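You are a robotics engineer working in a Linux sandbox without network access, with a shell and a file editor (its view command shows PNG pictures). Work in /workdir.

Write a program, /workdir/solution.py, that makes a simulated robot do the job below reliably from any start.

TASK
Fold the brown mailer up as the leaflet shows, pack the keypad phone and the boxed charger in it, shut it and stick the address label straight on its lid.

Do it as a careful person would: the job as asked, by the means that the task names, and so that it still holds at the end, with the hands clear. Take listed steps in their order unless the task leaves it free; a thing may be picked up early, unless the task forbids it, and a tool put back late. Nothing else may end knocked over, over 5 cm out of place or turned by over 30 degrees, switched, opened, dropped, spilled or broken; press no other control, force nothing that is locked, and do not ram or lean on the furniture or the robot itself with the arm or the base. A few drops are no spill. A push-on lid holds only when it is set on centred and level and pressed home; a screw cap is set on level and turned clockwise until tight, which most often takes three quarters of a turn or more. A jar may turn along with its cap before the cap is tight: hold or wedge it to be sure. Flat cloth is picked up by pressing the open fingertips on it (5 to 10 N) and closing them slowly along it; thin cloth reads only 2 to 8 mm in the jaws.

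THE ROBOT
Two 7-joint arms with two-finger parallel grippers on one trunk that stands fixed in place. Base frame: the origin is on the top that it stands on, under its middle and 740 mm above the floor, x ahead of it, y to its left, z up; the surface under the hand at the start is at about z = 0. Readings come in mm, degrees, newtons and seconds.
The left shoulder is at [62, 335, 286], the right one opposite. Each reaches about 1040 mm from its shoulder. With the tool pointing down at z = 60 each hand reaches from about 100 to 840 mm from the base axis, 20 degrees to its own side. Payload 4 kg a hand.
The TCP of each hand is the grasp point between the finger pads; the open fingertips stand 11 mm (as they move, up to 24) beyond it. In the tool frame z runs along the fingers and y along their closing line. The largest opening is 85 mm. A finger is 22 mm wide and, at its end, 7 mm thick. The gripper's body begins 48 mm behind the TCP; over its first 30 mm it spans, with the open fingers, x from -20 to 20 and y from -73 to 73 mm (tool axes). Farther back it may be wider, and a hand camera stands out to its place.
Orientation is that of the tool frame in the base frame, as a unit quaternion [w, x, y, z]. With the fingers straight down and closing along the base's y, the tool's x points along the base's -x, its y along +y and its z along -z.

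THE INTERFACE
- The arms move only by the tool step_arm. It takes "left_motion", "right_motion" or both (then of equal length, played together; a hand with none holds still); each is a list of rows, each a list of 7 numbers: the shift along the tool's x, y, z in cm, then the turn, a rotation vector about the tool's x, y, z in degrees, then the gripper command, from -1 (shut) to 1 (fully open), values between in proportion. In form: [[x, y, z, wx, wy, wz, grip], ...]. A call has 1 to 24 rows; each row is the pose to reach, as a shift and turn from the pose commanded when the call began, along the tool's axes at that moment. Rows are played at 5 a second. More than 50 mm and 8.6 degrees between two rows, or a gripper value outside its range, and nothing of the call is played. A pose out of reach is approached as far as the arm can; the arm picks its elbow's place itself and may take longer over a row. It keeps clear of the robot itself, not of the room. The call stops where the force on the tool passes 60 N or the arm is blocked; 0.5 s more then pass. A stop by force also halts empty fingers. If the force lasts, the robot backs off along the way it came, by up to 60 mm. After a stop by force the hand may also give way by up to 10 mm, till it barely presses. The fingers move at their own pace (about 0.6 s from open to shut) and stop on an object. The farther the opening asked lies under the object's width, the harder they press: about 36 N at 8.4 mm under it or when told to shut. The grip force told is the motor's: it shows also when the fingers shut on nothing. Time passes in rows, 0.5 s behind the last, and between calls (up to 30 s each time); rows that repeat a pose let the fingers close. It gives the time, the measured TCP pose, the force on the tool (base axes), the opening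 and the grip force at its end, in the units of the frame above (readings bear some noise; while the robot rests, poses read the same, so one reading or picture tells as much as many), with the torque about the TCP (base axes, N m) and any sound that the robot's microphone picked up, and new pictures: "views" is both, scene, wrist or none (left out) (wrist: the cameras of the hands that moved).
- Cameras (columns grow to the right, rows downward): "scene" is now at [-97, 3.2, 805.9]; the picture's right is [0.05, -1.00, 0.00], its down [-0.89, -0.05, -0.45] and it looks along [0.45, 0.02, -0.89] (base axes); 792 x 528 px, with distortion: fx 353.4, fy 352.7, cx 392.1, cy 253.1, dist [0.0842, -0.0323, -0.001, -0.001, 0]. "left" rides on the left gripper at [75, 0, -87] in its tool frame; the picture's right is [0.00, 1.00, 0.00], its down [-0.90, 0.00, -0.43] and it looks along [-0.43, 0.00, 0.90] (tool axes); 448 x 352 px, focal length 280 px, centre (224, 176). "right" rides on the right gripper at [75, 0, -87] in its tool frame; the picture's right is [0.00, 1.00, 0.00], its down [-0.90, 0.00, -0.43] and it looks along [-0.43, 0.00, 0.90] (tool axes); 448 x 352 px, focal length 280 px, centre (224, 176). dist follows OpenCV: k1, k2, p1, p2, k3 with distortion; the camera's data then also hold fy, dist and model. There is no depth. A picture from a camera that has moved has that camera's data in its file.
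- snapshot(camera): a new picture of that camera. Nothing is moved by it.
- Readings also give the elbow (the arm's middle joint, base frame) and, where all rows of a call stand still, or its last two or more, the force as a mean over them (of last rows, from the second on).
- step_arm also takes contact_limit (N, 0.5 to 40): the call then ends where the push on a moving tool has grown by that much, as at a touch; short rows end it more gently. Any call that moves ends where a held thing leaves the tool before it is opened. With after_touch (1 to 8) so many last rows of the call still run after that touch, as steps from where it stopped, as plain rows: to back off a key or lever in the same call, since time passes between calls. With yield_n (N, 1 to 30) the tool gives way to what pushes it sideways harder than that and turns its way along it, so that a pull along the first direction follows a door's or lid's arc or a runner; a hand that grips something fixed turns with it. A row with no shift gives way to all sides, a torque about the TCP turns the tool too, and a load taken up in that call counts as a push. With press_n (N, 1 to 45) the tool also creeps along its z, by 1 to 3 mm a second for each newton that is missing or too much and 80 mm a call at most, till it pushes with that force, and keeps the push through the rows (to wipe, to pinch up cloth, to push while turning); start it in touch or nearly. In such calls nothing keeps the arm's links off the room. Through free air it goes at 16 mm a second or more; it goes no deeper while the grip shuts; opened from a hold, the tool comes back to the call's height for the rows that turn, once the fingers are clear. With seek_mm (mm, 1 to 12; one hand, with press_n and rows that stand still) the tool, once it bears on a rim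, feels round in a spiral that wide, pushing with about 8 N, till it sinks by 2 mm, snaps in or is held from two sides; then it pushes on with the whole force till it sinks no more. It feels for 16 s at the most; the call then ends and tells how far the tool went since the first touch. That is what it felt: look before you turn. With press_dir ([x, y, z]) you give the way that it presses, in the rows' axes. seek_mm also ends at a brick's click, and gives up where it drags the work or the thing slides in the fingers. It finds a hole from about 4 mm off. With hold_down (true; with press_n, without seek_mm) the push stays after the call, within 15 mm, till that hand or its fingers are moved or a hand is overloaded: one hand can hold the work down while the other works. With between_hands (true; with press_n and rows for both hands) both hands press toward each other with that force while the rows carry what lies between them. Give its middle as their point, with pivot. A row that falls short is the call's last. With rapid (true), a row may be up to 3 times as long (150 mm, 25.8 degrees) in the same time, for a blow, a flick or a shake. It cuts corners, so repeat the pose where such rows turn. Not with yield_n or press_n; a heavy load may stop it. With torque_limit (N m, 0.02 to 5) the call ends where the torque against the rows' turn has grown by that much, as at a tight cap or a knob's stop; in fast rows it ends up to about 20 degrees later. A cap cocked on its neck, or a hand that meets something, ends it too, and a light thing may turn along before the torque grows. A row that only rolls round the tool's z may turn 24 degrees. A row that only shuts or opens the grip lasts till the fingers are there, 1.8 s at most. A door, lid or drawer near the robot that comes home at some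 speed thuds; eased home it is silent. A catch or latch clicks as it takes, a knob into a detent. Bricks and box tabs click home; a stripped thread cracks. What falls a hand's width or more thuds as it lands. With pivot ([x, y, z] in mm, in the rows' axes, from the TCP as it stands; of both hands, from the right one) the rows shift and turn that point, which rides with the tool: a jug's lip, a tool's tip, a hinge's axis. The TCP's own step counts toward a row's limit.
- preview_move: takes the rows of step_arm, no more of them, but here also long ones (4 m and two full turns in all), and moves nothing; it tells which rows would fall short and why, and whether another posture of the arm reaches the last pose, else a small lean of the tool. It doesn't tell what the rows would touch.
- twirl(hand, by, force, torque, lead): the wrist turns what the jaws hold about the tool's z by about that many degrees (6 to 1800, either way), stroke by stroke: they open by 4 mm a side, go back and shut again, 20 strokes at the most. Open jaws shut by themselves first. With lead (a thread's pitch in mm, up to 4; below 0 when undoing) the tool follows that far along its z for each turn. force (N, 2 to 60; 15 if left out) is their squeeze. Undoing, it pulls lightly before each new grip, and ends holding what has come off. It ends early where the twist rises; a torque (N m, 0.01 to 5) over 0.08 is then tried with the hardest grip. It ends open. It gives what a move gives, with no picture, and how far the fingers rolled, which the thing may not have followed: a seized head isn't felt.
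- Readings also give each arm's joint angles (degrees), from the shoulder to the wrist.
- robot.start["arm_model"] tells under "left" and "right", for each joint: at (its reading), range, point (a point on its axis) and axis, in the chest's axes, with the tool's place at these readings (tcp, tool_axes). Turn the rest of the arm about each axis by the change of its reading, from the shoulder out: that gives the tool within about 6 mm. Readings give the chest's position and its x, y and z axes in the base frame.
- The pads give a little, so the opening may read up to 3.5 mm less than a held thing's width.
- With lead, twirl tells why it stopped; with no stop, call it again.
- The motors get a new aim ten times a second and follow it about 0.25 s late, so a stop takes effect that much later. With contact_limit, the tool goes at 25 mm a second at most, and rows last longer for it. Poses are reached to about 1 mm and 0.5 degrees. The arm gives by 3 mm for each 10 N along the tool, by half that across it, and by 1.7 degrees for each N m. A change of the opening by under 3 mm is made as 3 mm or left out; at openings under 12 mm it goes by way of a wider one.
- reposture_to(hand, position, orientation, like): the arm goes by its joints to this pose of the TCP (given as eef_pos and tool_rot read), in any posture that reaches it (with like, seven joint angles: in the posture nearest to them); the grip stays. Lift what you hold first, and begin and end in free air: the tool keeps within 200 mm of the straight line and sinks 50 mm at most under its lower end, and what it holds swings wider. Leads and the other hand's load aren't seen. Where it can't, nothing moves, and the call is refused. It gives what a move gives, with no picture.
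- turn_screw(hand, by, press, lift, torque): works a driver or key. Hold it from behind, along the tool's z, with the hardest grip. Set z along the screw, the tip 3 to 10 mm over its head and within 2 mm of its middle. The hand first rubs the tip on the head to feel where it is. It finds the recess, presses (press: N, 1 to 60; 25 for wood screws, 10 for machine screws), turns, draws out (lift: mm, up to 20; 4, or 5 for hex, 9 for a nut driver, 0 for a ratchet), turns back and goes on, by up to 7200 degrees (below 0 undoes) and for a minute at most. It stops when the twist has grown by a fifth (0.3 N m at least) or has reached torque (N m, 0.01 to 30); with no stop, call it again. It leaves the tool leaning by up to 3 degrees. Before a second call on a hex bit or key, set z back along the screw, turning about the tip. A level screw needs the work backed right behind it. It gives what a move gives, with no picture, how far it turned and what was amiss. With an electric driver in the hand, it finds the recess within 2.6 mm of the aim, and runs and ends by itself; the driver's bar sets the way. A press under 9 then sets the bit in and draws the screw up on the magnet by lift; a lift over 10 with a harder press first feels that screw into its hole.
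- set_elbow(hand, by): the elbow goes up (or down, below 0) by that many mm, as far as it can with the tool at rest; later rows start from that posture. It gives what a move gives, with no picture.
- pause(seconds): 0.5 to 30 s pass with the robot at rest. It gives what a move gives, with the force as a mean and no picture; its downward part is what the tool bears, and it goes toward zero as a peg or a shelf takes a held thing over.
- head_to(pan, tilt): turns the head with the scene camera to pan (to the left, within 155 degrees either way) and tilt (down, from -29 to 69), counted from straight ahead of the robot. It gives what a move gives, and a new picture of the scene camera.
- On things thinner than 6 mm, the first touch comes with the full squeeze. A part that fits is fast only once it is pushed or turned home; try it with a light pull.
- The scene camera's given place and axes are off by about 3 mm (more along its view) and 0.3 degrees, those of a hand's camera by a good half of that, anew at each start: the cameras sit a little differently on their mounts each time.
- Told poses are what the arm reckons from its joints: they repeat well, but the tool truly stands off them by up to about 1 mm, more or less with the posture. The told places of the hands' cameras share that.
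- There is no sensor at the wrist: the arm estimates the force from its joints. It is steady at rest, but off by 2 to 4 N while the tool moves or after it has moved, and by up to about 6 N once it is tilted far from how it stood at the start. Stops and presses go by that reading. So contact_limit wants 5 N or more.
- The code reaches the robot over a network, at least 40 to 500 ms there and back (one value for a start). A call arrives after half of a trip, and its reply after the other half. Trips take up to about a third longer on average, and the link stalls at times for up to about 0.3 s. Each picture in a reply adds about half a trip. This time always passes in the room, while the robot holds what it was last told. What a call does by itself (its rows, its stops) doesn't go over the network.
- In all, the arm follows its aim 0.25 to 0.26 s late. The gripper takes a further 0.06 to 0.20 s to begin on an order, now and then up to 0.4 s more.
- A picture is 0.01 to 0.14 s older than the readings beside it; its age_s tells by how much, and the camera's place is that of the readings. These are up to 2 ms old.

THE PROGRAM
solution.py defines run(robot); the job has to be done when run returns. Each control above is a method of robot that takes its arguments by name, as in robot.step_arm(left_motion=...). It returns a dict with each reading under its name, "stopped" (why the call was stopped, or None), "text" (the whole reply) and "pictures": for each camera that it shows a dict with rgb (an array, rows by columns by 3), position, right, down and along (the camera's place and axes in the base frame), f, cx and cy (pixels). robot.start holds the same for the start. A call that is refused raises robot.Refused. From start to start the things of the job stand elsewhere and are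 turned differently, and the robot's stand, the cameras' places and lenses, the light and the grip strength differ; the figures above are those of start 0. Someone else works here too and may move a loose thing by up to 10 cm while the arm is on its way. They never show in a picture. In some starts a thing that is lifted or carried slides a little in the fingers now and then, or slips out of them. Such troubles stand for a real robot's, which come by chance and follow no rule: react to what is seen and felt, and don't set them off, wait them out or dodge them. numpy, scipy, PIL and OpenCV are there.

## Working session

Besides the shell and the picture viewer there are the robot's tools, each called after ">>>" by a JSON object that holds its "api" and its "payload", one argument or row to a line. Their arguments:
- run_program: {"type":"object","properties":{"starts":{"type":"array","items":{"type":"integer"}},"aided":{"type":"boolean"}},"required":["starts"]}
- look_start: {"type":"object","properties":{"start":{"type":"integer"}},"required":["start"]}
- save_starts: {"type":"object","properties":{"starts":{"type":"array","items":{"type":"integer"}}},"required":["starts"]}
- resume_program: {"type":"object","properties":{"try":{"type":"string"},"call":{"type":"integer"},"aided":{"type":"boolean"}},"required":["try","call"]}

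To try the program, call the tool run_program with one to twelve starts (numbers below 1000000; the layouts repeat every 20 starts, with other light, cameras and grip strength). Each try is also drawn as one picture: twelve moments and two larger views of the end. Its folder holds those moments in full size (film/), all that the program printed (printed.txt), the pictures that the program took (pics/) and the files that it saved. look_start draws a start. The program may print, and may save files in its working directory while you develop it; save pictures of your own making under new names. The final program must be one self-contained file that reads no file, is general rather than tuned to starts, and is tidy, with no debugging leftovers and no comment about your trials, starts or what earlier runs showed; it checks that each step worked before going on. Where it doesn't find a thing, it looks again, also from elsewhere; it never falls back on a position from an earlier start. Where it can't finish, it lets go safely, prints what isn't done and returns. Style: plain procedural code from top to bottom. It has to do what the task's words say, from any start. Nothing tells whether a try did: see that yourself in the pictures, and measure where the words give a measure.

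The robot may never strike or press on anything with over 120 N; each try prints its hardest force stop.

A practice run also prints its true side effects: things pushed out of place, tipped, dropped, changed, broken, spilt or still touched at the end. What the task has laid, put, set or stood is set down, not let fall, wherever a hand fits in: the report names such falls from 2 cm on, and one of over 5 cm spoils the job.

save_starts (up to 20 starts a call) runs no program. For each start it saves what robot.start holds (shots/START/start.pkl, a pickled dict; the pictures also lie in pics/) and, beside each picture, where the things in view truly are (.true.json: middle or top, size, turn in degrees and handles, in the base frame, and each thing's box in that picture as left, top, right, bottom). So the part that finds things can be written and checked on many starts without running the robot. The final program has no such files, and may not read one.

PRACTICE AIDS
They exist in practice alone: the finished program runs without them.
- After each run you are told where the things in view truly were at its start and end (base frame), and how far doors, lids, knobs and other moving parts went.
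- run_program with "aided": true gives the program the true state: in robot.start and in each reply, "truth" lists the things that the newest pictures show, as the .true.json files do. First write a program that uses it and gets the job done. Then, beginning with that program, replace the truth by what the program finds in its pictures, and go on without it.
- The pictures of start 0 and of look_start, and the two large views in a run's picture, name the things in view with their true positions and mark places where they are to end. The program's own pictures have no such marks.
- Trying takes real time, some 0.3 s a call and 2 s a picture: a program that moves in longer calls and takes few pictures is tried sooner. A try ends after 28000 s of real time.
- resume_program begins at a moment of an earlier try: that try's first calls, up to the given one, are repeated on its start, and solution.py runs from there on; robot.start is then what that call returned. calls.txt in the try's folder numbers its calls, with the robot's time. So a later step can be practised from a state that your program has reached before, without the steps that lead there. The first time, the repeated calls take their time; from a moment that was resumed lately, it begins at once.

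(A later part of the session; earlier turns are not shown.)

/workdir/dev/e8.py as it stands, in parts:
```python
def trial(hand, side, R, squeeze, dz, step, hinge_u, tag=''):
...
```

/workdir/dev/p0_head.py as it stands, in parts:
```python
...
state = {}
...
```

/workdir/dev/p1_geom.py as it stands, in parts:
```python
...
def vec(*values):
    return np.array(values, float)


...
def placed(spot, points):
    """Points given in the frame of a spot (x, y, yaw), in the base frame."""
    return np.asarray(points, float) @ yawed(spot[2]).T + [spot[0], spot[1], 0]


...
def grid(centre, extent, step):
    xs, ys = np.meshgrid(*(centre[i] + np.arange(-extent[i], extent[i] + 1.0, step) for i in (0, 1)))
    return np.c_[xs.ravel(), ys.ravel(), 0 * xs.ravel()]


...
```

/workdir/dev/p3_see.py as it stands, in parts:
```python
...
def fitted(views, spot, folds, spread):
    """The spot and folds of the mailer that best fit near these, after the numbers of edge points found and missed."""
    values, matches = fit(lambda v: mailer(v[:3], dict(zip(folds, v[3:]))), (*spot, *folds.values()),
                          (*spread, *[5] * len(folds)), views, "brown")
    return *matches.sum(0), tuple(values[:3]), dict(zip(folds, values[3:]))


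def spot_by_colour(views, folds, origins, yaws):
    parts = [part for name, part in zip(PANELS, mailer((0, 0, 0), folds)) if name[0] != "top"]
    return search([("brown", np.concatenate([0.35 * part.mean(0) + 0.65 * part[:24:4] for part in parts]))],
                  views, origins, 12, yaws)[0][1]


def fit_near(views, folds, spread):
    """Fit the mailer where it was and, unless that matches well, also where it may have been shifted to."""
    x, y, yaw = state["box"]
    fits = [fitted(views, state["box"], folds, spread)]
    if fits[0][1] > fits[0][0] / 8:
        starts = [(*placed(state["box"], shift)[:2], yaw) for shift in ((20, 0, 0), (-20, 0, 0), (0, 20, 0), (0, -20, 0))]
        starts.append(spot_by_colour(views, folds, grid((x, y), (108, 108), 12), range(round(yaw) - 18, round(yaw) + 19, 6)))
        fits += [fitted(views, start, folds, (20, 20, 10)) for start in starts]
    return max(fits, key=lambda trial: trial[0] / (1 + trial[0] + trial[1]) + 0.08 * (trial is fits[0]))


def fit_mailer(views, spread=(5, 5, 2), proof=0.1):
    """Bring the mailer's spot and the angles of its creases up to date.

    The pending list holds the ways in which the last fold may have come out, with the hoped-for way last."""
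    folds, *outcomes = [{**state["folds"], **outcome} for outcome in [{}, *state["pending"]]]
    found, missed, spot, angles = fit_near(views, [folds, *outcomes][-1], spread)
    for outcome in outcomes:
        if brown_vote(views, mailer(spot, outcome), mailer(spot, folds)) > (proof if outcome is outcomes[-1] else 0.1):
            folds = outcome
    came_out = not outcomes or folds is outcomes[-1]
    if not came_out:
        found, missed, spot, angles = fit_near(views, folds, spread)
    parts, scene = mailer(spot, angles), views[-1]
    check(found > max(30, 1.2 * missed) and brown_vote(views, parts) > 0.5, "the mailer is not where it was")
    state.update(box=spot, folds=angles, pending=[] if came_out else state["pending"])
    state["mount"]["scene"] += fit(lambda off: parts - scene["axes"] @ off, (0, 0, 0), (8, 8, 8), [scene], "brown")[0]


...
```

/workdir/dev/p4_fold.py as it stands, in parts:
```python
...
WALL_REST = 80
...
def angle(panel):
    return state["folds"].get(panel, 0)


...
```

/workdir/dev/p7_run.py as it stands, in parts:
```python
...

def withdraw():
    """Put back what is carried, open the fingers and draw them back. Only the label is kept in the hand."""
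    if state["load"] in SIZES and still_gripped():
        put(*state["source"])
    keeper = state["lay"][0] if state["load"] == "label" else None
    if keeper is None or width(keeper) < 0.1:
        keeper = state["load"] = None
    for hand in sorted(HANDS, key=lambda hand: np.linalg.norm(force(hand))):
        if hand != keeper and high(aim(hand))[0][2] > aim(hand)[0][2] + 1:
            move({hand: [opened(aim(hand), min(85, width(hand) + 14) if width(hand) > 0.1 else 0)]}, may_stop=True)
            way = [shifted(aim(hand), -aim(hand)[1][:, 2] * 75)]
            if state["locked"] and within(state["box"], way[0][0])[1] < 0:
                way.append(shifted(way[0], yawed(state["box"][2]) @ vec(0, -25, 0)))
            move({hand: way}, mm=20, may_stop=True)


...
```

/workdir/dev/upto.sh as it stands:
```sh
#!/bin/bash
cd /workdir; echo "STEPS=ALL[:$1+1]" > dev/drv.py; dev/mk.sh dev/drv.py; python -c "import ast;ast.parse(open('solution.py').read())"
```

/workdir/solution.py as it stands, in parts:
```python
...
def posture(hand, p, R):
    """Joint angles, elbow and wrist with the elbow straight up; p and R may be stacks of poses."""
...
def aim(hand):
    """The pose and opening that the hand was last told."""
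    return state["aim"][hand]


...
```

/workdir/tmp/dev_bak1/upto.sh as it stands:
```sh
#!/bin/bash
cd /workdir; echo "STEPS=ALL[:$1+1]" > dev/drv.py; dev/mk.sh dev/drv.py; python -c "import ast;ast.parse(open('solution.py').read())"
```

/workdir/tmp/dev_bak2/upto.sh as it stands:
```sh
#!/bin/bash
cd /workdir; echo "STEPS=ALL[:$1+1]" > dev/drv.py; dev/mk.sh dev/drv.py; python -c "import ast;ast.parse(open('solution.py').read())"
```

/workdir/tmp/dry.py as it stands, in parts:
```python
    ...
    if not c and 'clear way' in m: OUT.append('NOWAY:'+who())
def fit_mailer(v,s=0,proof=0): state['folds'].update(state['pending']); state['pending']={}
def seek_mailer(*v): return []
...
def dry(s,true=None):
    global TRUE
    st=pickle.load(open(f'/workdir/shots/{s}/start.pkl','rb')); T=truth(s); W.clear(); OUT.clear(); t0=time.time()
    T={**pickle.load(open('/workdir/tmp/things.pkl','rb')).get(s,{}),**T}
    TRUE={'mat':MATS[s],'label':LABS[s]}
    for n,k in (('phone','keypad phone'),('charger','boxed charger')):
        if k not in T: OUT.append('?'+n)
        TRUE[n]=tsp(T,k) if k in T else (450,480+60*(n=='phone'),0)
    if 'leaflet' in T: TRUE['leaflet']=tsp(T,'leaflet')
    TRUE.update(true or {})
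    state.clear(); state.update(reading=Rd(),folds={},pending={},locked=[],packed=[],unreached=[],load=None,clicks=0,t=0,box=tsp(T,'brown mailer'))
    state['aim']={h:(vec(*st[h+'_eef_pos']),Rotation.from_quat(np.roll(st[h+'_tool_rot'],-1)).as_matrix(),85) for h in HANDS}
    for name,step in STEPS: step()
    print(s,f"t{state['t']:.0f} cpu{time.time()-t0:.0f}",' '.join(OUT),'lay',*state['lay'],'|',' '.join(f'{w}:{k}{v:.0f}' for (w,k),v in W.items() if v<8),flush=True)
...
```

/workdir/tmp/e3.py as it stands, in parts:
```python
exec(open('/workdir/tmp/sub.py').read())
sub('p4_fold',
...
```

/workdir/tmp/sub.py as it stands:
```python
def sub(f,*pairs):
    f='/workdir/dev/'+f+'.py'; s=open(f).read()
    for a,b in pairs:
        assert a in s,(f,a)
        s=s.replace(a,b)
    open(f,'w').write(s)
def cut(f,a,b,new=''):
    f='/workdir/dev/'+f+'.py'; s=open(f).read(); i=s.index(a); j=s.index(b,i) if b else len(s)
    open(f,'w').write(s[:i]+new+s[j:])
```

```bash
cd /workdir; cat > tmp/e4.py <<'E'
exec(open('/workdir/tmp/sub.py').read())
cut('p3_see','    fits = [fitted(views, state["box"], folds, spread)]','def fit_mailer','''    stayed, shifts = fitted(views, state["box"], folds, spread), []
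    if stayed[1] > stayed[0] / 8:
        starts = [(*placed(state["box"], shift)[:2], yaw) for shift in ((20, 0, 0), (-20, 0, 0), (0, 20, 0), (0, -20, 0))]
        starts.append(spot_by_colour(views, folds, grid((x, y), (108, 108), 12), range(round(yaw) - 18, round(yaw) + 19, 6)))
        shifts = [fitted(views, start, folds, (20, 20, 10)) for start in starts]
    return max([stayed] + [shift for shift in shifts if np.linalg.norm(vec(*shift[2]) - stayed[2]) > 7],
               key=lambda trial: trial[0] / (1 + trial[0] + trial[1]) + 0.08 * (trial is stayed))


''')
sub('p7_run',('''    withdraw()
    if "mat" in state:
''','''    withdraw()
    if angle("front wall") and not state["locked"]:
        state["folds"]["front wall"] = WALL_REST
    if "mat" in state:
'''))
E
python tmp/e4.py; cat tmp/dry.py | head -60; cat tmp/dryall.sh
```

```text
exec(open('/workdir/tmp/off.py').read())
import sys,inspect,builtins
LABS=[(132,-198,-117),(433,-237,-90),(438,-312,-63),(252,-378,-67),(351,-319,-78),(240,-131,-54),(191,-515,-89),(158,-158,-157),(288,-317,-65),(436,-305,-102),(202,-310,-57),(432,-353,-67),(435,-404,-99),(395,-414,-92),(422,-349,-77),(249,-249,-86),(179,-230,-118),(352,-510,-68),(240,-404,-70),(203,-204,-124)]
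LOW={'call','move','fly','swing','cross','fly_if_apart','travel','pause','<lambda>','<genexpr>','who','account','approach','make_way','pinch'}
def who():
    f=sys._getframe(); tr=''
    while f.f_code.co_name in LOW:
        if f.f_code.co_name=='travel': tr='>'
        f=f.f_back
    return tr+f.f_code.co_name
W={}; OUT=[]
class Rd(dict):
    def __getitem__(o,k):
        h,what=k.split('_',1)
        if what=='elbow': return posture(h,*aim(h)[:2])[1]
        if what=='force': return [0,0,35]
        if what=='width': return max(aim(h)[2],3)+(7 if state['load'] in SIZES else 0)
def account(poses):
    ps={h:stacked(poses[h]) if h in poses else aim(h) for h in HANDS}
    w=who(); sol=furniture(feeder='peel_label' not in w)
    for h in poses:
        c,r,m=body(h,ps[h]); parts={'j':m.min(),**{'WLPDpbbF'[i] if len(state['walls'])==4 else 'w':(distance(c,[s])-r).min() for i,s in enumerate(sol)},'h':clearance(ps,[],only='x').min()}
        k=min(parts,key=parts.get); key=(w,h[0]+k)
        W[key]=min(W.get(key,99),parts[k])
def call(control,**k):
    if control=='step_arm':
        poses={}
        for h in HANDS:
            if h+'_motion' in k:
                p,R,_=aim(h); poses[h]=[(p+R@vec(*r[:3])*10,R@Rotation.from_rotvec(np.radians(r[3:6])).as_matrix(),0) for r in k[h+'_motion']]; n=len(poses[h])
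        account(poses); state['t']+=n*.2+.9
    elif control=='reposture_to':
        h=k['hand']; w,x,y,z=k['orientation']; b=(vec(*k['position']),Rotation.from_quat([x,y,z,w]).as_matrix(),0)
        account({h:list(zip(*pose_of(h,np.linspace(posture(h,*aim(h)[:2])[0],posture(h,*b[:2])[0],14)),[0]*14))}); state['t']+=4
    elif control=='pause': state['t']+=k['seconds']
    return {'stopped':None,'text':''}
def measured(h): return aim(h)[:2]
def look(*c): state['t']+=.5*len(c); return []
def check(c,m):
    if not c and 'clear way' in m: OUT.append('NOWAY:'+who())
def fit_mailer(v,s=0,proof=0): state['folds'].update(state['pending']); state['pending']={}
def seek_mailer(*v): return []
def check_shut(v): pass
def find_mat(v): return [TRUE['mat']]
def find(name,views,centre,extent,solids=()):
    name=name.replace('packed ','')
    if name=='stuck label': return state['box']
    if name in SIZES and extent==(48,48): return (*placed(state['box'],[0,28 if name=='phone' else -20,0])[:2],state['box'][2])
    return TRUE[name]
def peel(*a,_p=peel): _p(*a); return True
def park(name,k,_p=park):
    _p(name,k); TRUE[name]=state[name]; OUT.append(f'P{name[0]}{state["source"][0][0]}{vec(*state[name]).round()}g{distance(placed(state[name],grid((0,0),(SIZES[name][0]//2,SIZES[name][1]//2),4)),loose_solids(but=name)+furniture()).min():.0f}')
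def plan_slide(g,points,handle,_p=plan_slide):
    t=time.time(); r=_p(g,points,handle); sp=np.array([state['box'],*r[2]]); sp[:,2]=np.unwrap(sp[:,2],period=360)
    pts=mailer((0,0,0),state['folds']).reshape(-1,3); pts=np.r_[pts,(pts[1:]+pts[:-1])[np.arange(len(pts)-1)%24!=23]/2]
    allp=np.array([placed(a+(b-a)*t,pts) for a,b in zip(sp,sp[1:]) for t in (.25,.5,.75,1)])
    sol=furniture(); lf=TRUE.get('leaflet'); sol[2]=solid(lf,[[1,0,0,210],[-1,0,0,210],[0,-.94,.34,96*.94],[0,0,1,265]]) if lf else sol[2]
    d=[distance(allp,[x]).min() for x in sol]
    OUT.append(f"S{vec(*g).round().astype(int)}{r[0][0]}{len(sp)}:{'WLPDpbbF'[np.argmin(d)]}{min(d):.0f}"); return r
def dry(s,true=None):
cd /workdir; A=(); B=(); i=0; for s in ${@:-0 1 2 3 4 5 6 7 8 9 10 11 12 13 14 15 16 17 18 19}; do if ((i++%2)); then A+=($s); else B+=($s); fi; done
export OMP_NUM_THREADS=1 OPENBLAS_NUM_THREADS=1
(python tmp/dry.py ${A[@]} > tmp/o0 2>&1 & python tmp/dry.py ${B[@]} > tmp/o1 2>&1; wait); cat tmp/o0 tmp/o1 | sed -E 's/\[ +/[/g; s/\.( |\])/\1/g; s/  +/ /g' | sort -n
```

```bash
cd /workdir; python - <<'E'
s=open('tmp/dry.py').read()
s=s.replace("state['folds'].update(state['pending']); state['pending']={}","state['folds'].update(*state['pending'][-1:]); state['pending']=[]")
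s=s.replace("        if what=='force'","        if what=='joint angles': return posture(h,*aim(h)[:2])[0]\n        if what=='force'")
s=s.replace("pending={}","pending=[]")
open('tmp/dry.py','w').write(s)
E
bash tmp/dryall.sh 2 15; dev/upto.sh 13; python -c "import ast;ast.parse(open('solution.py').read())"
```

```text
2 t903 cpu108 S[380 15 10]r17:P15 Ppr[390 420 60]g44 S[500 -15 120]l20:F19 S[380 165 100]l13:F19 Ppl[410 520 30]g38 Pcl[290 560 300]g36 S[290 -60 70]l16:P44 S[395 0 90]l8:P94 lay right [1, 0, 15] 35 0 20 | >rest:lj-29 fold_side:rj6 release:rj6
15 t878 cpu104 S[395 0 10]r52:P3 Pcl[330 540 180]g55 S[395 120 100]l16:p31 S[515 -120 90]l18:P52 S[425 -210 90]r7:F17 S[410 30 90]r19:F13 lay right [1, 0, 60] 25 180 20 | >rest:lj-24 >fold_side:lj-5 peel_label:rj-5
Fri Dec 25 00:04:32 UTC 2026
```

>>> {"api": "run_program", "payload": {
  "starts": [255,247,243,242,292,293,296,297,298,288,291,284],
  "aided": true
}}

```text
start 255: the program ran to its end; ended at 1051 s after 551 calls; force stops 0; side effects: none; picture: runs/065_start255/film.png
truly, at the start (base frame, mm): brown mailer middle [488.0, 41.0, 2.0], turned 98.0 degrees; keypad phone middle [457.0, 451.0, 8.0], turned 151.0 degrees; brown mailer inside top [484.0, 41.0, 3.0], turned 98.0 degrees; boxed charger middle [266.0, 268.0, 12.0], turned -125.0 degrees; address label middle [249.0, -249.0, 75.0], turned -86.0 degrees; leaflet middle [641.0, 415.0, 133.0], turned -90.0 degrees; brown mailer left back ear middle [423.0, -88.0, 2.0], turned to 0.0 degrees (shut 90.0, open 0.0); brown mailer left outer wall middle [507.0, -87.0, 2.0], turned to -0.0 degrees (shut 90.0, open 0.0); brown mailer left wall top middle [513.0, -122.0, 2.0], turned to 0.0 degrees (shut 90.0,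 open 0.0); brown mailer right inner wall middle [459.0, 238.0, 2.0], turned to 0.0 degrees (shut 90.0, open 0.0); brown mailer left inner wall middle [518.0, -156.0, 2.0], turned to 0.0 degrees (shut 90.0, open 0.0); brown mailer left lid wing middle [337.0, -93.0, 2.0], turned to 0.0 degrees (shut 90.0, open 0.0); brown mailer right wall top middle [464.0, 204.0, 2.0], turned to 0.0 degrees (shut 90.0, open 0.0); label feeder middle [286.0, -247.0, 38.0], turned -86.0 degrees; brown mailer back wall middle [404.0, 29.0, 2.0], turned to -0.0 degrees (shut 90.0, open 0.0); brown mailer left front ear middle [589.0, -64.0, 2.0], turned to -0.0 degrees (shut 90.0, open 0.0)
truly, at the end (base frame, mm): address label middle [408.0, 38.0, 64.0], turned -90.0 degrees; brown mailer right wall top middle [412.0, 125.0, 65.0], turned to 87.0 degrees (shut 90.0, open 0.0); label feeder middle [286.0, -247.0, 38.0], turned -86.0 degrees; brown mailer right outer wall middle [412.0, 129.0, 33.0], turned to 89.6 degrees (shut 90.0, open 0.0); brown mailer right lid wing middle [411.0, 114.0, 39.0], turned to 98.6 degrees (shut 90.0, open 0.0); brown mailer right inner wall middle [412.0, 122.0, 34.0], turned to 92.4 degrees (shut 90.0, open 0.0); brown mailer left wall top middle [412.0, -65.0, 65.0], turned to 90.6 degrees (shut 90.0, open 0.0); brown mailer left outer wall middle [412.0, -68.0, 33.0], turned to 89.6 degrees (shut 90.0, open 0.0); brown mailer left lid wing middle [411.0, -55.0, 39.0], turned to 95.6 degrees (shut 90.0, open 0.0); brown mailer lid middle [412.0, 30.0, 62.0], turned to 91.3 degrees (shut 90.0, open 0.0); brown mailer left inner wall middle [412.0, -61.0, 34.0], turned to 88.7 degrees (shut 90.0, open 0.0); brown mailer back wall middle [359.0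, 30.0, 33.0], turned to 91.2 degrees (shut 90.0, open 0.0); brown mailer tuck flap middle [464.0, 30.0, 32.0], turned to 88.3 degrees (shut 90.0, open 0.0); brown mailer front wall middle [467.0, 30.0, 33.0], turned to 89.2 degrees (shut 90.0, open 0.0); leaflet middle [641.0, 415.0, 133.0], turned -90.0 degrees
truly, parts that move: brown mailer left back ear turns from 90 (shut) to 0 (open) degrees: 0 at the start, -26.2 to 159.1 on the way, 89.5 at the end; brown mailer left outer wall turns from 90 (shut) to 0 (open) degrees: -0 at the start, -0 to 90.4 on the way, 89.6 at the end; brown mailer left wall top turns from 90 (shut) to 0 (open) degrees: 0 at the start, 0 to 93 on the way, 90.6 at the end; brown mailer right inner wall turns from 90 (shut) to 0 (open) degrees: 0 at the start, 0 to 109.5 on the way, 92.4 at the end; brown mailer left inner wall turns from 90 (shut) to 0 (open) degrees: 0 at the start, 0 to 102.3 on the way, 88.7 at the end; brown mailer left lid wing turns from 90 (shut) to 0 (open) degrees: 0 at the start, 0 to 164.5 on the way, 95.6 at the end; brown mailer right wall top turns from 90 (shut) to 0 (open) degrees: 0 at the start, -0.8 to 93.1 on the way, 87 at the end; brown mailer back wall turns from 90 (shut) to 0 (open) degrees: -0 at the start, -0.1 to 154.6 on the way, 91.2 at the end
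Done.

start 247: the program ran to its end; ended at 574 s after 355 calls; force stops 0; side effects: none; picture: runs/065_start247/film.png
truly, at the start (base frame, mm): brown mailer middle [287.0, 155.0, 2.0], turned 9.0 degrees; keypad phone middle [501.0, 317.0, 8.0], turned 97.0 degrees; brown mailer inside top [286.0, 159.0, 3.0], turned 9.0 degrees; boxed charger middle [543.0, 492.0, 12.0], turned 147.0 degrees; address label middle [158.0, -158.0, 75.0], turned -157.0 degrees; brown mailer right front ear middle [417.0, 90.0, 2.0], turned to -0.0 degrees (shut 90.0, open 0.0); brown mailer front wall middle [300.0, 70.0, 2.0], turned to 0.0 degrees (shut 90.0, open 0.0); brown mailer right outer wall middle [415.0, 175.0, 2.0], turned to -0.0 degrees (shut 90.0, open 0.0); brown mailer right wall top middle [450.0, 180.0, 2.0], turned to 0.0 degrees (shut 90.0, open 0.0); brown mailer left front ear middle [183.0, 53.0, 2.0], turned to -0.0 degrees (shut 90.0, open 0.0); brown mailer right inner wall middle [484.0, 186.0, 2.0], turned to 0.0 degrees (shut 90.0, open 0.0); label feeder middle [173.0, -192.0, 38.0], turned -157.0 degrees; brown mailer right back ear middle [391.0, 256.0, 2.0], turned to 0.0 degrees (shut 90.0, open 0.0); brown mailer left outer wall middle [159.0, 134.0, 2.0], turned to -0.0 degrees (shut 90.0, open 0.0); brown mailer back wall middle [274.0, 239.0, 2.0], turned to -0.0 degrees (shut 90.0, open 0.0); brown mailer left wall top middle [124.0, 129.0, 2.0], turned to 0.0 degrees (shut 90.0, open 0.0)
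truly, at the end (base frame, mm): brown mailer middle [332.0, 259.0, 2.0], turned 106.0 degrees; keypad phone middle [432.0, 560.0, 8.0], turned 90.0 degrees; brown mailer inside top [328.0, 258.0, 3.0], turned 106.0 degrees; address label middle [158.0, -158.0, 75.0], turned -157.0 degrees; brown mailer right front ear middle [356.0, 390.0, 31.0], turned to -0.6 degrees (shut 90.0, open 0.0); brown mailer front wall middle [389.0, 275.0, 32.0], turned to 80.5 degrees (shut 90.0, open 0.0); brown mailer tuck flap middle [292.0, 248.0, 174.0], turned to 83.0 degrees (shut 90.0, open 0.0); brown mailer left lid wing middle [300.0, 136.0, 117.0], turned to 1.0 degrees (shut 90.0, open 0.0); brown mailer left inner wall middle [366.0, 139.0, 69.0], turned to 46.2 degrees (shut 90.0, open 0.0); brown mailer right lid wing middle [240.0, 348.0, 117.0], turned to 0.2 degrees (shut 90.0, open 0.0); brown mailer lid middle [270.0, 242.0, 117.0], turned to 0.7 degrees (shut 90.0, open 0.0); brown mailer right outer wall middle [296.0, 384.0, 2.0], turned to 0.0 degrees (shut 90.0, open 0.0); brown mailer back wall middle [277.0, 244.0, 33.0], turned to 84.6 degrees (shut 90.0, open 0.0); brown mailer left front ear middle [392.0, 178.0, 35.0], turned to 91.1 degrees (shut 90.0, open 0.0); brown mailer right back ear middle [239.0, 355.0, 31.0], turned to -15.9 degrees (shut 90.0, open 0.0); brown mailer left wall top middle [372.0, 117.0, 44.0], turned to 52.3 degrees (shut 90.0, open 0.0)
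truly, parts that move: brown mailer right front ear turns from 90 (shut) to 0 (open) degrees: -0 at the start, -5.4 to -0 on the way, -0.6 at the end; brown mailer front wall turns from 90 (shut) to 0 (open) degrees: 0 at the start, 0 to 137.5 on the way, 80.5 at the end; brown mailer right outer wall turns from 90 (shut) to 0 (open) degrees: -0 at the start, -0.1 to 1 on the way, 0 at the end; brown mailer right wall top turns from 90 (shut) to 0 (open) degrees: 0 at the start, -0.9 to 0.1 on the way, 0 at the end; brown mailer left front ear turns from 90 (shut) to 0 (open) degrees: -0 at the start, -5.4 to 159.4 on the way, 91.1 at the end; brown mailer right inner wall turns from 90 (shut) to 0 (open) degrees: 0 at the start, 0 to 1 on the way, 0.8 at the end; brown mailer right back ear turns from 90 (shut) to 0 (open) degrees: 0 at the start, -37.4 to 0.4 on the way, -15.9 at the end; brown mailer left outer wall turns from 90 (shut) to 0 (open) degrees: -0 at the start, -0 to 90.4 on the way, 38 at the end
Trying again: the front wall slid in the fingers
Trying again: the side wall's tabs did not click home
Stopped: the side wall's tabs did not click home. Not done: folding one side, folding the other side, placing the mailer, packing the phone, packing the charger, shutting the lid, laying the label, pressing the label, clearing the hands.

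start 243: the program ran to its end; ended at 1061 s after 549 calls; force stops 0; side effects: none; picture: runs/065_start243/film.png
truly, at the start (base frame, mm): brown mailer middle [355.0, -53.0, 2.0], turned -69.0 degrees; keypad phone middle [299.0, 298.0, 8.0], turned -37.0 degrees; brown mailer inside top [359.0, -52.0, 3.0], turned -69.0 degrees; boxed charger middle [102.0, 131.0, 12.0], turned -97.0 degrees; address label middle [252.0, -378.0, 75.0], turned -67.0 degrees; brown mailer left lid wing middle [473.0, 111.0, 2.0], turned to 0.0 degrees (shut 90.0, open 0.0); brown mailer left back ear middle [391.0, 88.0, 2.0], turned to 0.0 degrees (shut 90.0, open 0.0); brown mailer lid middle [513.0, 8.0, 2.0], turned to -0.0 degrees (shut 90.0, open 0.0); brown mailer back wall middle [435.0, -22.0, 2.0], turned to -0.0 degrees (shut 90.0, open 0.0); brown mailer left outer wall middle [308.0, 68.0, 2.0], turned to -0.0 degrees (shut 90.0, open 0.0); brown mailer left wall top middle [296.0, 101.0, 2.0], turned to 0.0 degrees (shut 90.0, open 0.0); brown mailer left inner wall middle [283.0, 133.0, 2.0], turned to 0.0 degrees (shut 90.0, open 0.0); brown mailer tuck flap middle [588.0, 37.0, 2.0], turned to -0.0 degrees (shut 90.0, open 0.0); brown mailer right outer wall middle [402.0, -174.0, 2.0], turned to -0.0 degrees (shut 90.0, open 0.0); brown mailer right wall top middle [415.0, -207.0, 2.0], turned to 0.0 degrees (shut 90.0, open 0.0); brown mailer right inner wall middle [427.0, -239.0, 2.0], turned to 0.0 degrees (shut 90.0, open 0.0)
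truly, at the end (base frame, mm): address label middle [380.0, -66.0, 64.0], turned 91.0 degrees; brown mailer left wall top middle [382.0, -171.0, 65.0], turned to 87.8 degrees (shut 90.0, open 0.0); brown mailer left lid wing middle [381.0, -160.0, 39.0], turned to 95.3 degrees (shut 90.0, open 0.0); brown mailer left outer wall middle [382.0, -174.0, 33.0], turned to 89.6 degrees (shut 90.0, open 0.0); brown mailer left inner wall middle [382.0, -167.0, 34.0], turned to 91.6 degrees (shut 90.0, open 0.0); brown mailer lid middle [381.0, -76.0, 62.0], turned to 91.2 degrees (shut 90.0, open 0.0); label feeder middle [289.0, -359.0, 38.0], turned -63.0 degrees; brown mailer back wall middle [328.0, -76.0, 33.0], turned to 91.2 degrees (shut 90.0, open 0.0); brown mailer tuck flap middle [433.0, -75.0, 32.0], turned to 88.4 degrees (shut 90.0, open 0.0); brown mailer front wall middle [436.0, -75.0, 33.0], turned to 89.2 degrees (shut 90.0, open 0.0); brown mailer right wall top middle [381.0, 20.0, 65.0], turned to 89.9 degrees (shut 90.0, open 0.0); brown mailer right outer wall middle [381.0, 23.0, 33.0], turned to 89.6 degrees (shut 90.0, open 0.0); brown mailer right inner wall middle [381.0, 16.0, 34.0], turned to 89.4 degrees (shut 90.0, open 0.0); leaflet middle [596.0, 358.0, 133.0], turned -89.0 degrees
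truly, parts that move: brown mailer left lid wing turns from 90 (shut) to 0 (open) degrees: 0 at the start, 0 to 166 on the way, 95.3 at the end; brown mailer left back ear turns from 90 (shut) to 0 (open) degrees: 0 at the start, -46.1 to 157 on the way, 89.5 at the end; brown mailer lid turns from 90 (shut) to 0 (open) degrees: -0 at the start, -51.5 to 91.4 on the way, 91.2 at the end; brown mailer back wall turns from 90 (shut) to 0 (open) degrees: -0 at the start, -0.1 to 152.7 on the way, 91.2 at the end; brown mailer left outer wall turns from 90 (shut) to 0 (open) degrees: -0 at the start, -0 to 90.4 on the way, 89.6 at the end; brown mailer left wall top turns from 90 (shut) to 0 (open) degrees: 0 at the start, 0 to 92.2 on the way, 87.8 at the end; brown mailer left inner wall turns from 90 (shut) to 0 (open) degrees: 0 at the start, 0 to 109.7 on the way, 91.6 at the end; brown mailer tuck flap turns from 90 (shut) to 0 (open) degrees: -0 at the start, -0 to 139.5 on the way, 88.4 at the end
Done.

start 242: the program ran to its end; ended at 1088 s after 601 calls; force stops 0; side effects: none; picture: runs/065_start242/film.png
truly, at the start (base frame, mm): brown mailer middle [334.0, 13.0, 2.0], turned -115.0 degrees; keypad phone middle [135.0, 207.0, 8.0], turned -126.0 degrees; brown mailer inside top [337.0, 11.0, 3.0], turned -115.0 degrees; boxed charger middle [273.0, 341.0, 12.0], turned 20.0 degrees; address label middle [438.0, -312.0, 75.0], turned -64.0 degrees; leaflet middle [613.0, 396.0, 133.0], turned -93.0 degrees; brown mailer left inner wall middle [416.0, 194.0, 2.0], turned to 0.0 degrees (shut 90.0, open 0.0); brown mailer left wall top middle [402.0, 163.0, 2.0], turned to 0.0 degrees (shut 90.0, open 0.0); brown mailer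 left outer wall middle [388.0, 131.0, 2.0], turned to -0.0 degrees (shut 90.0, open 0.0); brown mailer left back ear middle [459.0, 86.0, 2.0], turned to 0.0 degrees (shut 90.0, open 0.0); brown mailer right lid wing middle [442.0, -158.0, 2.0], turned to 0.0 degrees (shut 90.0, open 0.0); brown mailer lid middle [488.0, -57.0, 2.0], turned to -0.0 degrees (shut 90.0, open 0.0); brown mailer right back ear middle [361.0, -130.0, 2.0], turned to 0.0 degrees (shut 90.0, open 0.0); brown mailer back wall middle [411.0, -23.0, 2.0], turned to -0.0 degrees (shut 90.0, open 0.0); brown mailer left front ear middle [306.0, 156.0, 2.0], turned to -0.0 degrees (shut 90.0, open 0.0); label feeder middle [471.0, -295.0, 38.0], turned -64.0 degrees
truly, at the end (base frame, mm): address label middle [349.0, 15.0, 64.0], turned 81.0 degrees; brown mailer right wall top middle [363.0, 102.0, 65.0], turned to 90.5 degrees (shut 90.0, open 0.0); brown mailer left wall top middle [332.0, -86.0, 65.0], turned to 87.5 degrees (shut 90.0, open 0.0); label feeder middle [471.0, -295.0, 38.0], turned -63.0 degrees; brown mailer right outer wall middle [363.0, 106.0, 33.0], turned to 89.6 degrees (shut 90.0, open 0.0); brown mailer right inner wall middle [362.0, 99.0, 34.0], turned to 88.9 degrees (shut 90.0, open 0.0); brown mailer left outer wall middle [332.0, -89.0, 33.0], turned to 89.6 degrees (shut 90.0, open 0.0); brown mailer left lid wing middle [333.0, -75.0, 39.0], turned to 94.9 degrees (shut 90.0, open 0.0); brown mailer left inner wall middle [333.0, -82.0, 34.0], turned to 91.9 degrees (shut 90.0, open 0.0); brown mailer lid middle [347.0, 8.0, 62.0], turned to 91.3 degrees (shut 90.0, open 0.0); brown mailer back wall middle [295.0, 17.0, 33.0], turned to 91.2 degrees (shut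 90.0, open 0.0); brown mailer front wall middle [401.0, 0.0, 33.0], turned to 89.2 degrees (shut 90.0, open 0.0); leaflet middle [613.0, 396.0, 133.0], turned -93.0 degrees
truly, parts that move: brown mailer left inner wall turns from 90 (shut) to 0 (open) degrees: 0 at the start, 0 to 107.9 on the way, 91.9 at the end; brown mailer left wall top turns from 90 (shut) to 0 (open) degrees: 0 at the start, 0 to 93.4 on the way, 87.5 at the end; brown mailer left outer wall turns from 90 (shut) to 0 (open) degrees: -0 at the start, -0 to 90.4 on the way, 89.6 at the end; brown mailer left back ear turns from 90 (shut) to 0 (open) degrees: 0 at the start, -48.4 to 159.2 on the way, 89.5 at the end; brown mailer right lid wing turns from 90 (shut) to 0 (open) degrees: 0 at the start, 0 to 171.8 on the way, 99.5 at the end; brown mailer lid turns from 90 (shut) to 0 (open) degrees: -0 at the start, -51.7 to 91.4 on the way, 91.3 at the end; brown mailer right back ear turns from 90 (shut) to 0 (open) degrees: 0 at the start, -48.4 to 165.6 on the way, 89.5 at the end; brown mailer back wall turns from 90 (shut) to 0 (open) degrees: -0 at the start, -0.1 to 153.4 on the way, 91.2 at the end
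Trying again: stopped in row 5 (left hand): the force on the tool changed by as much as was asked; the commanded pose now lies on the row's line, as far along as the tool got
Done.

start 292: the program ran to its end; ended at 934 s after 544 calls; force stops 0; side effects: none; picture: runs/065_start292/film.png
truly, at the start (base frame, mm): brown mailer middle [241.0, 40.0, 2.0], turned -173.0 degrees; keypad phone middle [362.0, 196.0, 8.0], turned 0.0 degrees; brown mailer inside top [241.0, 36.0, 3.0], turned -173.0 degrees; boxed charger middle [270.0, 282.0, 12.0], turned -172.0 degrees; address label middle [435.0, -404.0, 75.0], turned -99.0 degrees; leaflet middle [645.0, 304.0, 133.0], turned -91.0 degrees; brown mailer left lid wing middle [371.0, -114.0, 2.0], turned to 0.0 degrees (shut 90.0, open 0.0); brown mailer left inner wall middle [438.0, 65.0, 2.0], turned to 0.0 degrees (shut 90.0, open 0.0); brown mailer left front ear middle [348.0, 139.0, 2.0], turned to -0.0 degrees (shut 90.0, open 0.0); brown mailer left wall top middle [404.0, 61.0, 2.0], turned to 0.0 degrees (shut 90.0, open 0.0); brown mailer left back ear middle [369.0, -28.0, 2.0], turned to 0.0 degrees (shut 90.0, open 0.0); brown mailer tuck flap middle [272.0, -207.0, 2.0], turned to -0.0 degrees (shut 90.0, open 0.0); brown mailer lid middle [262.0, -128.0, 2.0], turned to -0.0 degrees (shut 90.0, open 0.0); brown mailer left outer wall middle [370.0, 57.0, 2.0], turned to -0.0 degrees (shut 90.0, open 0.0); label feeder middle [472.0, -409.0, 38.0], turned -99.0 degrees; brown mailer back wall middle [252.0, -45.0, 2.0], turned to -0.0 degrees (shut 90.0, open 0.0)
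truly, at the end (base frame, mm): brown mailer middle [350.0, 1.0, 2.0], turned 80.0 degrees; boxed charger middle [251.0, -316.0, 12.0], turned 170.0 degrees; address label middle [435.0, -404.0, 75.0], turned -99.0 degrees; brown mailer left wall top middle [334.0, -93.0, 65.0], turned to 89.7 degrees (shut 90.0, open 0.0); brown mailer left lid wing middle [282.0, -73.0, 122.0], turned to 95.6 degrees (shut 90.0, open 0.0); brown mailer left outer wall middle [333.0, -96.0, 33.0], turned to 89.6 degrees (shut 90.0, open 0.0); brown mailer lid middle [275.0, 14.0, 112.0], turned to -23.3 degrees (shut 90.0, open 0.0); brown mailer back wall middle [297.0, 10.0, 33.0], turned to 89.4 degrees (shut 90.0, open 0.0); brown mailer tuck flap middle [278.0, 14.0, 174.0], turned to 83.9 degrees (shut 90.0, open 0.0); label feeder middle [472.0, -409.0, 38.0], turned -99.0 degrees; brown mailer front wall middle [404.0, -8.0, 33.0], turned to 89.8 degrees (shut 90.0, open 0.0); brown mailer right wall top middle [367.0, 95.0, 64.0], turned to 92.6 degrees (shut 90.0, open 0.0); brown mailer right outer wall middle [367.0, 98.0, 33.0], turned to 89.6 degrees (shut 90.0, open 0.0)
truly, parts that move: brown mailer left lid wing turns from 90 (shut) to 0 (open) degrees: 0 at the start, 0 to 166.1 on the way, 95.6 at the end; brown mailer left inner wall turns from 90 (shut) to 0 (open) degrees: 0 at the start, 0 to 109.6 on the way, 89.6 at the end; brown mailer left front ear turns from 90 (shut) to 0 (open) degrees: -0 at the start, -7.6 to 159.8 on the way, 89.5 at the end; brown mailer left wall top turns from 90 (shut) to 0 (open) degrees: 0 at the start, 0 to 93.2 on the way, 89.7 at the end; brown mailer left back ear turns from 90 (shut) to 0 (open) degrees: 0 at the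 start, -46.5 to 158.1 on the way, 89.5 at the end; brown mailer tuck flap turns from 90 (shut) to 0 (open) degrees: -0 at the start, -0 to 141.5 on the way, 83.9 at the end; brown mailer lid turns from 90 (shut) to 0 (open) degrees: -0 at the start, -50.6 to 9.6 on the way, -23.3 at the end; brown mailer left outer wall turns from 90 (shut) to 0 (open) degrees: -0 at the start, -0.3 to 90.4 on the way, 89.6 at the end
Trying again: the charger met something on its way down
Trying again: the charger met something on its way down
Stopped: the fingers did not close on the charger. Not done: packing the charger, shutting the lid, laying the label, pressing the label, clearing the hands.

start 293: the program ran to its end; ended at 1179 s after 581 calls; force stops 0; side effects: none; picture: runs/065_start293/film.png
truly, at the start (base frame, mm): brown mailer middle [331.0, 20.0, 2.0], turned -179.0 degrees; keypad phone middle [299.0, 226.0, 8.0], turned 157.0 degrees; brown mailer inside top [331.0, 16.0, 3.0], turned -179.0 degrees; boxed charger middle [455.0, 311.0, 12.0], turned -82.0 degrees; address label middle [395.0, -414.0, 75.0], turned -92.0 degrees; leaflet middle [645.0, 304.0, 133.0], turned -90.0 degrees; brown mailer left lid wing middle [445.0, -147.0, 2.0], turned to 0.0 degrees (shut 90.0, open 0.0); brown mailer left back ear middle [451.0, -62.0, 2.0], turned to 0.0 degrees (shut 90.0, open 0.0); brown mailer lid middle [335.0, -150.0, 2.0], turned to -0.0 degrees (shut 90.0, open 0.0); brown mailer left front ear middle [447.0, 107.0, 2.0], turned to -0.0 degrees (shut 90.0, open 0.0); brown mailer back wall middle [333.0, -66.0, 2.0], turned to -0.0 degrees (shut 90.0, open 0.0); brown mailer tuck flap middle [337.0, -230.0, 2.0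], turned to -0.0 degrees (shut 90.0, open 0.0); brown mailer left outer wall middle [461.0, 23.0, 2.0], turned to -0.0 degrees (shut 90.0, open 0.0); brown mailer left wall top middle [495.0, 24.0, 2.0], turned to 0.0 degrees (shut 90.0, open 0.0); brown mailer left inner wall middle [530.0, 24.0, 2.0], turned to 0.0 degrees (shut 90.0, open 0.0); brown mailer front wall middle [328.0, 105.0, 2.0], turned to 0.0 degrees (shut 90.0, open 0.0)
truly, at the end (base frame, mm): address label middle [391.0, 4.0, 65.0], turned 90.0 degrees; brown mailer left wall top middle [393.0, -96.0, 65.0], turned to 87.7 degrees (shut 90.0, open 0.0); brown mailer right wall top middle [393.0, 95.0, 65.0], turned to 89.6 degrees (shut 90.0, open 0.0); brown mailer left outer wall middle [393.0, -99.0, 33.0], turned to 89.6 degrees (shut 90.0, open 0.0); brown mailer right outer wall middle [392.0, 98.0, 33.0], turned to 89.6 degrees (shut 90.0, open 0.0); brown mailer left lid wing middle [392.0, -86.0, 40.0], turned to 94.8 degrees (shut 90.0, open 0.0); brown mailer right lid wing middle [392.0, 83.0, 40.0], turned to 97.9 degrees (shut 90.0, open 0.0); brown mailer left inner wall middle [393.0, -92.0, 34.0], turned to 91.6 degrees (shut 90.0, open 0.0); brown mailer right inner wall middle [393.0, 91.0, 34.0], turned to 89.7 degrees (shut 90.0, open 0.0); brown mailer lid middle [393.0, 0.0, 63.0], turned to 90.7 degrees (shut 90.0, open 0.0); label feeder middle [432.0, -415.0, 38.0], turned -92.0 degrees; brown mailer back wall middle [339.0, -1.0, 33.0], turned to 91.2 degrees (shut 90.0, open 0.0); brown mailer tuck flap middle [444.0, 0.0, 33.0], turned to 88.9 degrees (shut 90.0, open 0.0); brown mailer front wall middle [447.0, 0.0, 33.0], turned to 89.2 degrees (shut 90.0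, open 0.0); leaflet middle [645.0, 304.0, 133.0], turned -90.0 degrees
truly, parts that move: brown mailer left lid wing turns from 90 (shut) to 0 (open) degrees: 0 at the start, 0 to 165.1 on the way, 94.8 at the end; brown mailer left back ear turns from 90 (shut) to 0 (open) degrees: 0 at the start, -53 to 161.9 on the way, 89.5 at the end; brown mailer lid turns from 90 (shut) to 0 (open) degrees: -0 at the start, -50.9 to 91.5 on the way, 90.7 at the end; brown mailer left front ear turns from 90 (shut) to 0 (open) degrees: -0 at the start, -11.5 to 158.5 on the way, 89.5 at the end; brown mailer back wall turns from 90 (shut) to 0 (open) degrees: -0 at the start, -0 to 154.6 on the way, 91.2 at the end; brown mailer tuck flap turns from 90 (shut) to 0 (open) degrees: -0 at the start, -0 to 141.2 on the way, 88.9 at the end; brown mailer left outer wall turns from 90 (shut) to 0 (open) degrees: -0 at the start, -0 to 90.5 on the way, 89.6 at the end; brown mailer left wall top turns from 90 (shut) to 0 (open) degrees: 0 at the start, 0 to 91.2 on the way, 87.7 at the end
Done.

start 296: the program ran to its end; ended at 684 s after 363 calls; force stops 0; side effects: none; picture: runs/065_start296/film.png
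truly, at the start (base frame, mm): brown mailer middle [400.0, 33.0, 2.0], turned -102.0 degrees; keypad phone middle [161.0, 197.0, 8.0], turned -154.0 degrees; brown mailer inside top [404.0, 32.0, 3.0], turned -102.0 degrees; boxed charger middle [180.0, 412.0, 12.0], turned -1.0 degrees; address label middle [179.0, -230.0, 75.0], turned -118.0 degrees; leaflet middle [639.0, 406.0, 133.0], turned -89.0 degrees; brown mailer right back ear middle [457.0, -101.0, 2.0], turned to 0.0 degrees (shut 90.0, open 0.0); brown mailer right outer wall middle [372.0, -94.0, 2.0], turned to -0.0 degrees (shut 90.0, open 0.0); brown mailer right lid wing middle [542.0, -111.0, 2.0], turned to 0.0 degrees (shut 90.0, open 0.0); brown mailer right wall top middle [365.0, -128.0, 2.0], turned to 0.0 degrees (shut 90.0, open 0.0); brown mailer back wall middle [484.0, 15.0, 2.0], turned to -0.0 degrees (shut 90.0, open 0.0); brown mailer left inner wall middle [443.0, 227.0, 2.0], turned to 0.0 degrees (shut 90.0, open 0.0); brown mailer right inner wall middle [358.0, -162.0, 2.0], turned to 0.0 degrees (shut 90.0, open 0.0); brown mailer lid middle [566.0, -3.0, 2.0], turned to -0.0 degrees (shut 90.0, open 0.0); brown mailer left wall top middle [435.0, 194.0, 2.0], turned to 0.0 degrees (shut 90.0, open 0.0); brown mailer right front ear middle [293.0, -65.0, 2.0], turned to -0.0 degrees (shut 90.0, open 0.0)
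truly, at the end (base frame, mm): brown mailer middle [512.0, -177.0, 2.0], turned 91.0 degrees; keypad phone middle [161.0, 197.0, 8.0], turned -154.0 degrees; brown mailer inside top [508.0, -177.0, 3.0], turned 91.0 degrees; boxed charger middle [180.0, 412.0, 12.0], turned -1.0 degrees; address label middle [179.0, -230.0, 75.0], turned -118.0 degrees; brown mailer right front ear middle [568.0, -57.0, 31.0], turned to -0.5 degrees (shut 90.0, open 0.0); brown mailer left lid wing middle [451.0, -289.0, 117.0], turned to 0.7 degrees (shut 90.0, open 0.0); brown mailer right lid wing middle [445.0, -68.0, 117.0], turned to 0.3 degrees (shut 90.0, open 0.0); brown mailer right outer wall middle [508.0, -47.0, 2.0], turned to 0.5 degrees (shut 90.0, open 0.0); brown mailer left inner wall middle [515.0, -315.0, 75.0], turned to 57.0 degrees (shut 90.0, open 0.0); brown mailer right wall top middle [507.0, -12.0, 2.0], turned to 1.1 degrees (shut 90.0, open 0.0); brown mailer right back ear middle [443.0, -61.0, 31.0], turned to -21.9 degrees (shut 90.0, open 0.0); brown mailer front wall middle [571.0, -175.0, 32.0], turned to 80.3 degrees (shut 90.0, open 0.0); brown mailer right inner wall middle [506.0, 22.0, 4.0], turned to 1.2 degrees (shut 90.0, open 0.0); brown mailer tuck flap middle [472.0, -178.0, 175.0], turned to 81.7 degrees (shut 90.0, open 0.0); brown mailer left wall top middle [515.0, -326.0, 44.0], turned to 19.2 degrees (shut 90.0, open 0.0)
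truly, parts that move: brown mailer right back ear turns from 90 (shut) to 0 (open) degrees: 0 at the start, -49.2 to 0.3 on the way, -21.9 at the end; brown mailer right outer wall turns from 90 (shut) to 0 (open) degrees: -0 at the start, -0.1 to 2.9 on the way, 0.5 at the end; brown mailer right lid wing turns from 90 (shut) to 0 (open) degrees: 0 at the start, 0 to 0.3 on the way, 0.3 at the end; brown mailer right wall top turns from 90 (shut) to 0 (open) degrees: 0 at the start, -0.8 to 7.1 on the way, 1.1 at the end; brown mailer back wall turns from 90 (shut) to 0 (open) degrees: -0 at the start, -0.1 to 153.6 on the way, 85.3 at the end; brown mailer left inner wall turns from 90 (shut) to 0 (open) degrees: 0 at the start, 0 to 120.1 on the way, 57 at the end; brown mailer right inner wall turns from 90 (shut) to 0 (open) degrees: 0 at the start, 0 to 1.2 on the way, 1.2 at the end; brown mailer lid turns from 90 (shut) to 0 (open) degrees: -0 at the start, -1 to 8.9 on the way, 0 at the end
Trying again: the fold did not set
Trying again: the fold did not set
Stopped: the fold did not set. Not done: folding one side, folding the other side, placing the mailer, packing the phone, packing the charger, shutting the lid, laying the label, pressing the label, clearing the hands.

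start 297: the program ran to its end; ended at 1071 s after 622 calls; force stops 0; side effects: none; picture: runs/065_start297/film.png
truly, at the start (base frame, mm): brown mailer middle [397.0, -177.0, 2.0], turned -111.0 degrees; keypad phone middle [154.0, 209.0, 8.0], turned 18.0 degrees; brown mailer inside top [401.0, -178.0, 3.0], turned -111.0 degrees; boxed charger middle [118.0, -7.0, 12.0], turned 63.0 degrees; address label middle [352.0, -510.0, 75.0], turned -68.0 degrees; label feeder middle [386.0, -497.0, 38.0], turned -68.0 degrees; brown mailer right lid wing middle [515.0, -341.0, 2.0], turned to 0.0 degrees (shut 90.0, open 0.0); brown mailer left back ear middle [518.0, -96.0, 2.0], turned to 0.0 degrees (shut 90.0, open 0.0); brown mailer right back ear middle [433.0, -318.0, 2.0], turned to 0.0 degrees (shut 90.0, open 0.0); brown mailer left lid wing middle [595.0, -135.0, 2.0], turned to 0.0 degrees (shut 90.0, open 0.0); brown mailer left wall top middle [457.0, -23.0, 2.0], turned to 0.0 degrees (shut 90.0, open 0.0); brown mailer left outer wall middle [444.0, -55.0, 2.0], turned to -0.0 degrees (shut 90.0, open 0.0); brown mailer left inner wall middle [469.0, 9.0, 2.0], turned to 0.0 degrees (shut 90.0, open 0.0); brown mailer right inner wall middle [325.0, -362.0, 2.0], turned to 0.0 degrees (shut 90.0, open 0.0); brown mailer right wall top middle [337.0, -330.0, 2.0], turned to 0.0 degrees (shut 90.0, open 0.0); brown mailer back wall middle [477.0, -208.0, 2.0], turned to -0.0 degrees (shut 90.0, open 0.0)
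truly, at the end (base frame, mm): address label middle [397.0, 10.0, 64.0], turned 91.0 degrees; brown mailer left wall top middle [398.0, -97.0, 64.0], turned to 91.4 degrees (shut 90.0, open 0.0); brown mailer right wall top middle [397.0, 94.0, 65.0], turned to 85.9 degrees (shut 90.0, open 0.0); brown mailer left outer wall middle [398.0, -100.0, 33.0], turned to 89.6 degrees (shut 90.0, open 0.0); brown mailer right outer wall middle [397.0, 97.0, 33.0], turned to 89.6 degrees (shut 90.0, open 0.0); brown mailer left lid wing middle [397.0, -86.0, 39.0], turned to 97.3 degrees (shut 90.0, open 0.0); brown mailer left inner wall middle [398.0, -93.0, 33.0], turned to 88.0 degrees (shut 90.0, open 0.0); brown mailer right lid wing middle [396.0, 83.0, 39.0], turned to 96.8 degrees (shut 90.0, open 0.0); brown mailer right inner wall middle [397.0, 90.0, 34.0], turned to 93.4 degrees (shut 90.0, open 0.0); leaflet middle [607.0, 208.0, 133.0], turned -86.0 degrees; brown mailer lid middle [397.0, -1.0, 62.0], turned to 91.2 degrees (shut 90.0, open 0.0); brown mailer back wall middle [344.0, -2.0, 33.0], turned to 91.2 degrees (shut 90.0, open 0.0); brown mailer tuck flap middle [449.0, -1.0, 32.0], turned to 88.4 degrees (shut 90.0, open 0.0); brown mailer front wall middle [452.0, -1.0, 33.0], turned to 89.2 degrees (shut 90.0, open 0.0); label feeder middle [387.0, -497.0, 38.0], turned -68.0 degrees
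truly, parts that move: brown mailer right lid wing turns from 90 (shut) to 0 (open) degrees: 0 at the start, -0.3 to 166.2 on the way, 96.8 at the end; brown mailer left back ear turns from 90 (shut) to 0 (open) degrees: 0 at the start, -45.2 to 159.7 on the way, 89.5 at the end; brown mailer right back ear turns from 90 (shut) to 0 (open) degrees: 0 at the start, -45.2 to 164.7 on the way, 89.4 at the end; brown mailer left lid wing turns from 90 (shut) to 0 (open) degrees: 0 at the start, 0 to 167.5 on the way, 97.3 at the end; brown mailer left wall top turns from 90 (shut) to 0 (open) degrees: 0 at the start, -0.1 to 93.6 on the way, 91.4 at the end; brown mailer left outer wall turns from 90 (shut) to 0 (open) degrees: -0 at the start, -0 to 90.4 on the way, 89.6 at the end; brown mailer left inner wall turns from 90 (shut) to 0 (open) degrees: 0 at the start, 0 to 109.6 on the way, 88 at the end; brown mailer right inner wall turns from 90 (shut) to 0 (open) degrees: 0 at the start, 0 to 110.6 on the way, 93.4 at the end
Trying again: the phone is not where it was
Done.

start 298: the program ran to its end; ended at 984 s after 530 calls; force stops 0; side effects: none; picture: runs/065_start298/film.png
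truly, at the start (base frame, mm): brown mailer middle [441.0, -66.0, 2.0], turned 104.0 degrees; keypad phone middle [205.0, 146.0, 8.0], turned 143.0 degrees; brown mailer inside top [437.0, -67.0, 3.0], turned 104.0 degrees; boxed charger middle [422.0, 321.0, 12.0], turned 157.0 degrees; address label middle [240.0, -404.0, 75.0], turned -70.0 degrees; brown mailer left wall top middle [480.0, -226.0, 2.0], turned to 0.0 degrees (shut 90.0, open 0.0); brown mailer left inner wall middle [488.0, -260.0, 2.0], turned to 0.0 degrees (shut 90.0, open 0.0); brown mailer left outer wall middle [472.0, -192.0, 2.0], turned to -0.0 degrees (shut 90.0, open 0.0); brown mailer left front ear middle [551.0, -162.0, 2.0], turned to -0.0 degrees (shut 90.0, open 0.0); brown mailer left back ear middle [387.0, -201.0, 2.0], turned to 0.0 degrees (shut 90.0, open 0.0); brown mailer front wall middle [524.0, -46.0, 2.0], turned to 0.0 degrees (shut 90.0, open 0.0); brown mailer left lid wing middle [302.0, -213.0, 2.0], turned to 0.0 degrees (shut 90.0, open 0.0); brown mailer back wall middle [358.0, -86.0, 2.0], turned to -0.0 degrees (shut 90.0, open 0.0); brown mailer right inner wall middle [394.0, 127.0, 2.0], turned to 0.0 degrees (shut 90.0, open 0.0); brown mailer right wall top middle [402.0, 94.0, 2.0], turned to 0.0 degrees (shut 90.0, open 0.0); label feeder middle [274.0, -391.0, 38.0], turned -70.0 degrees
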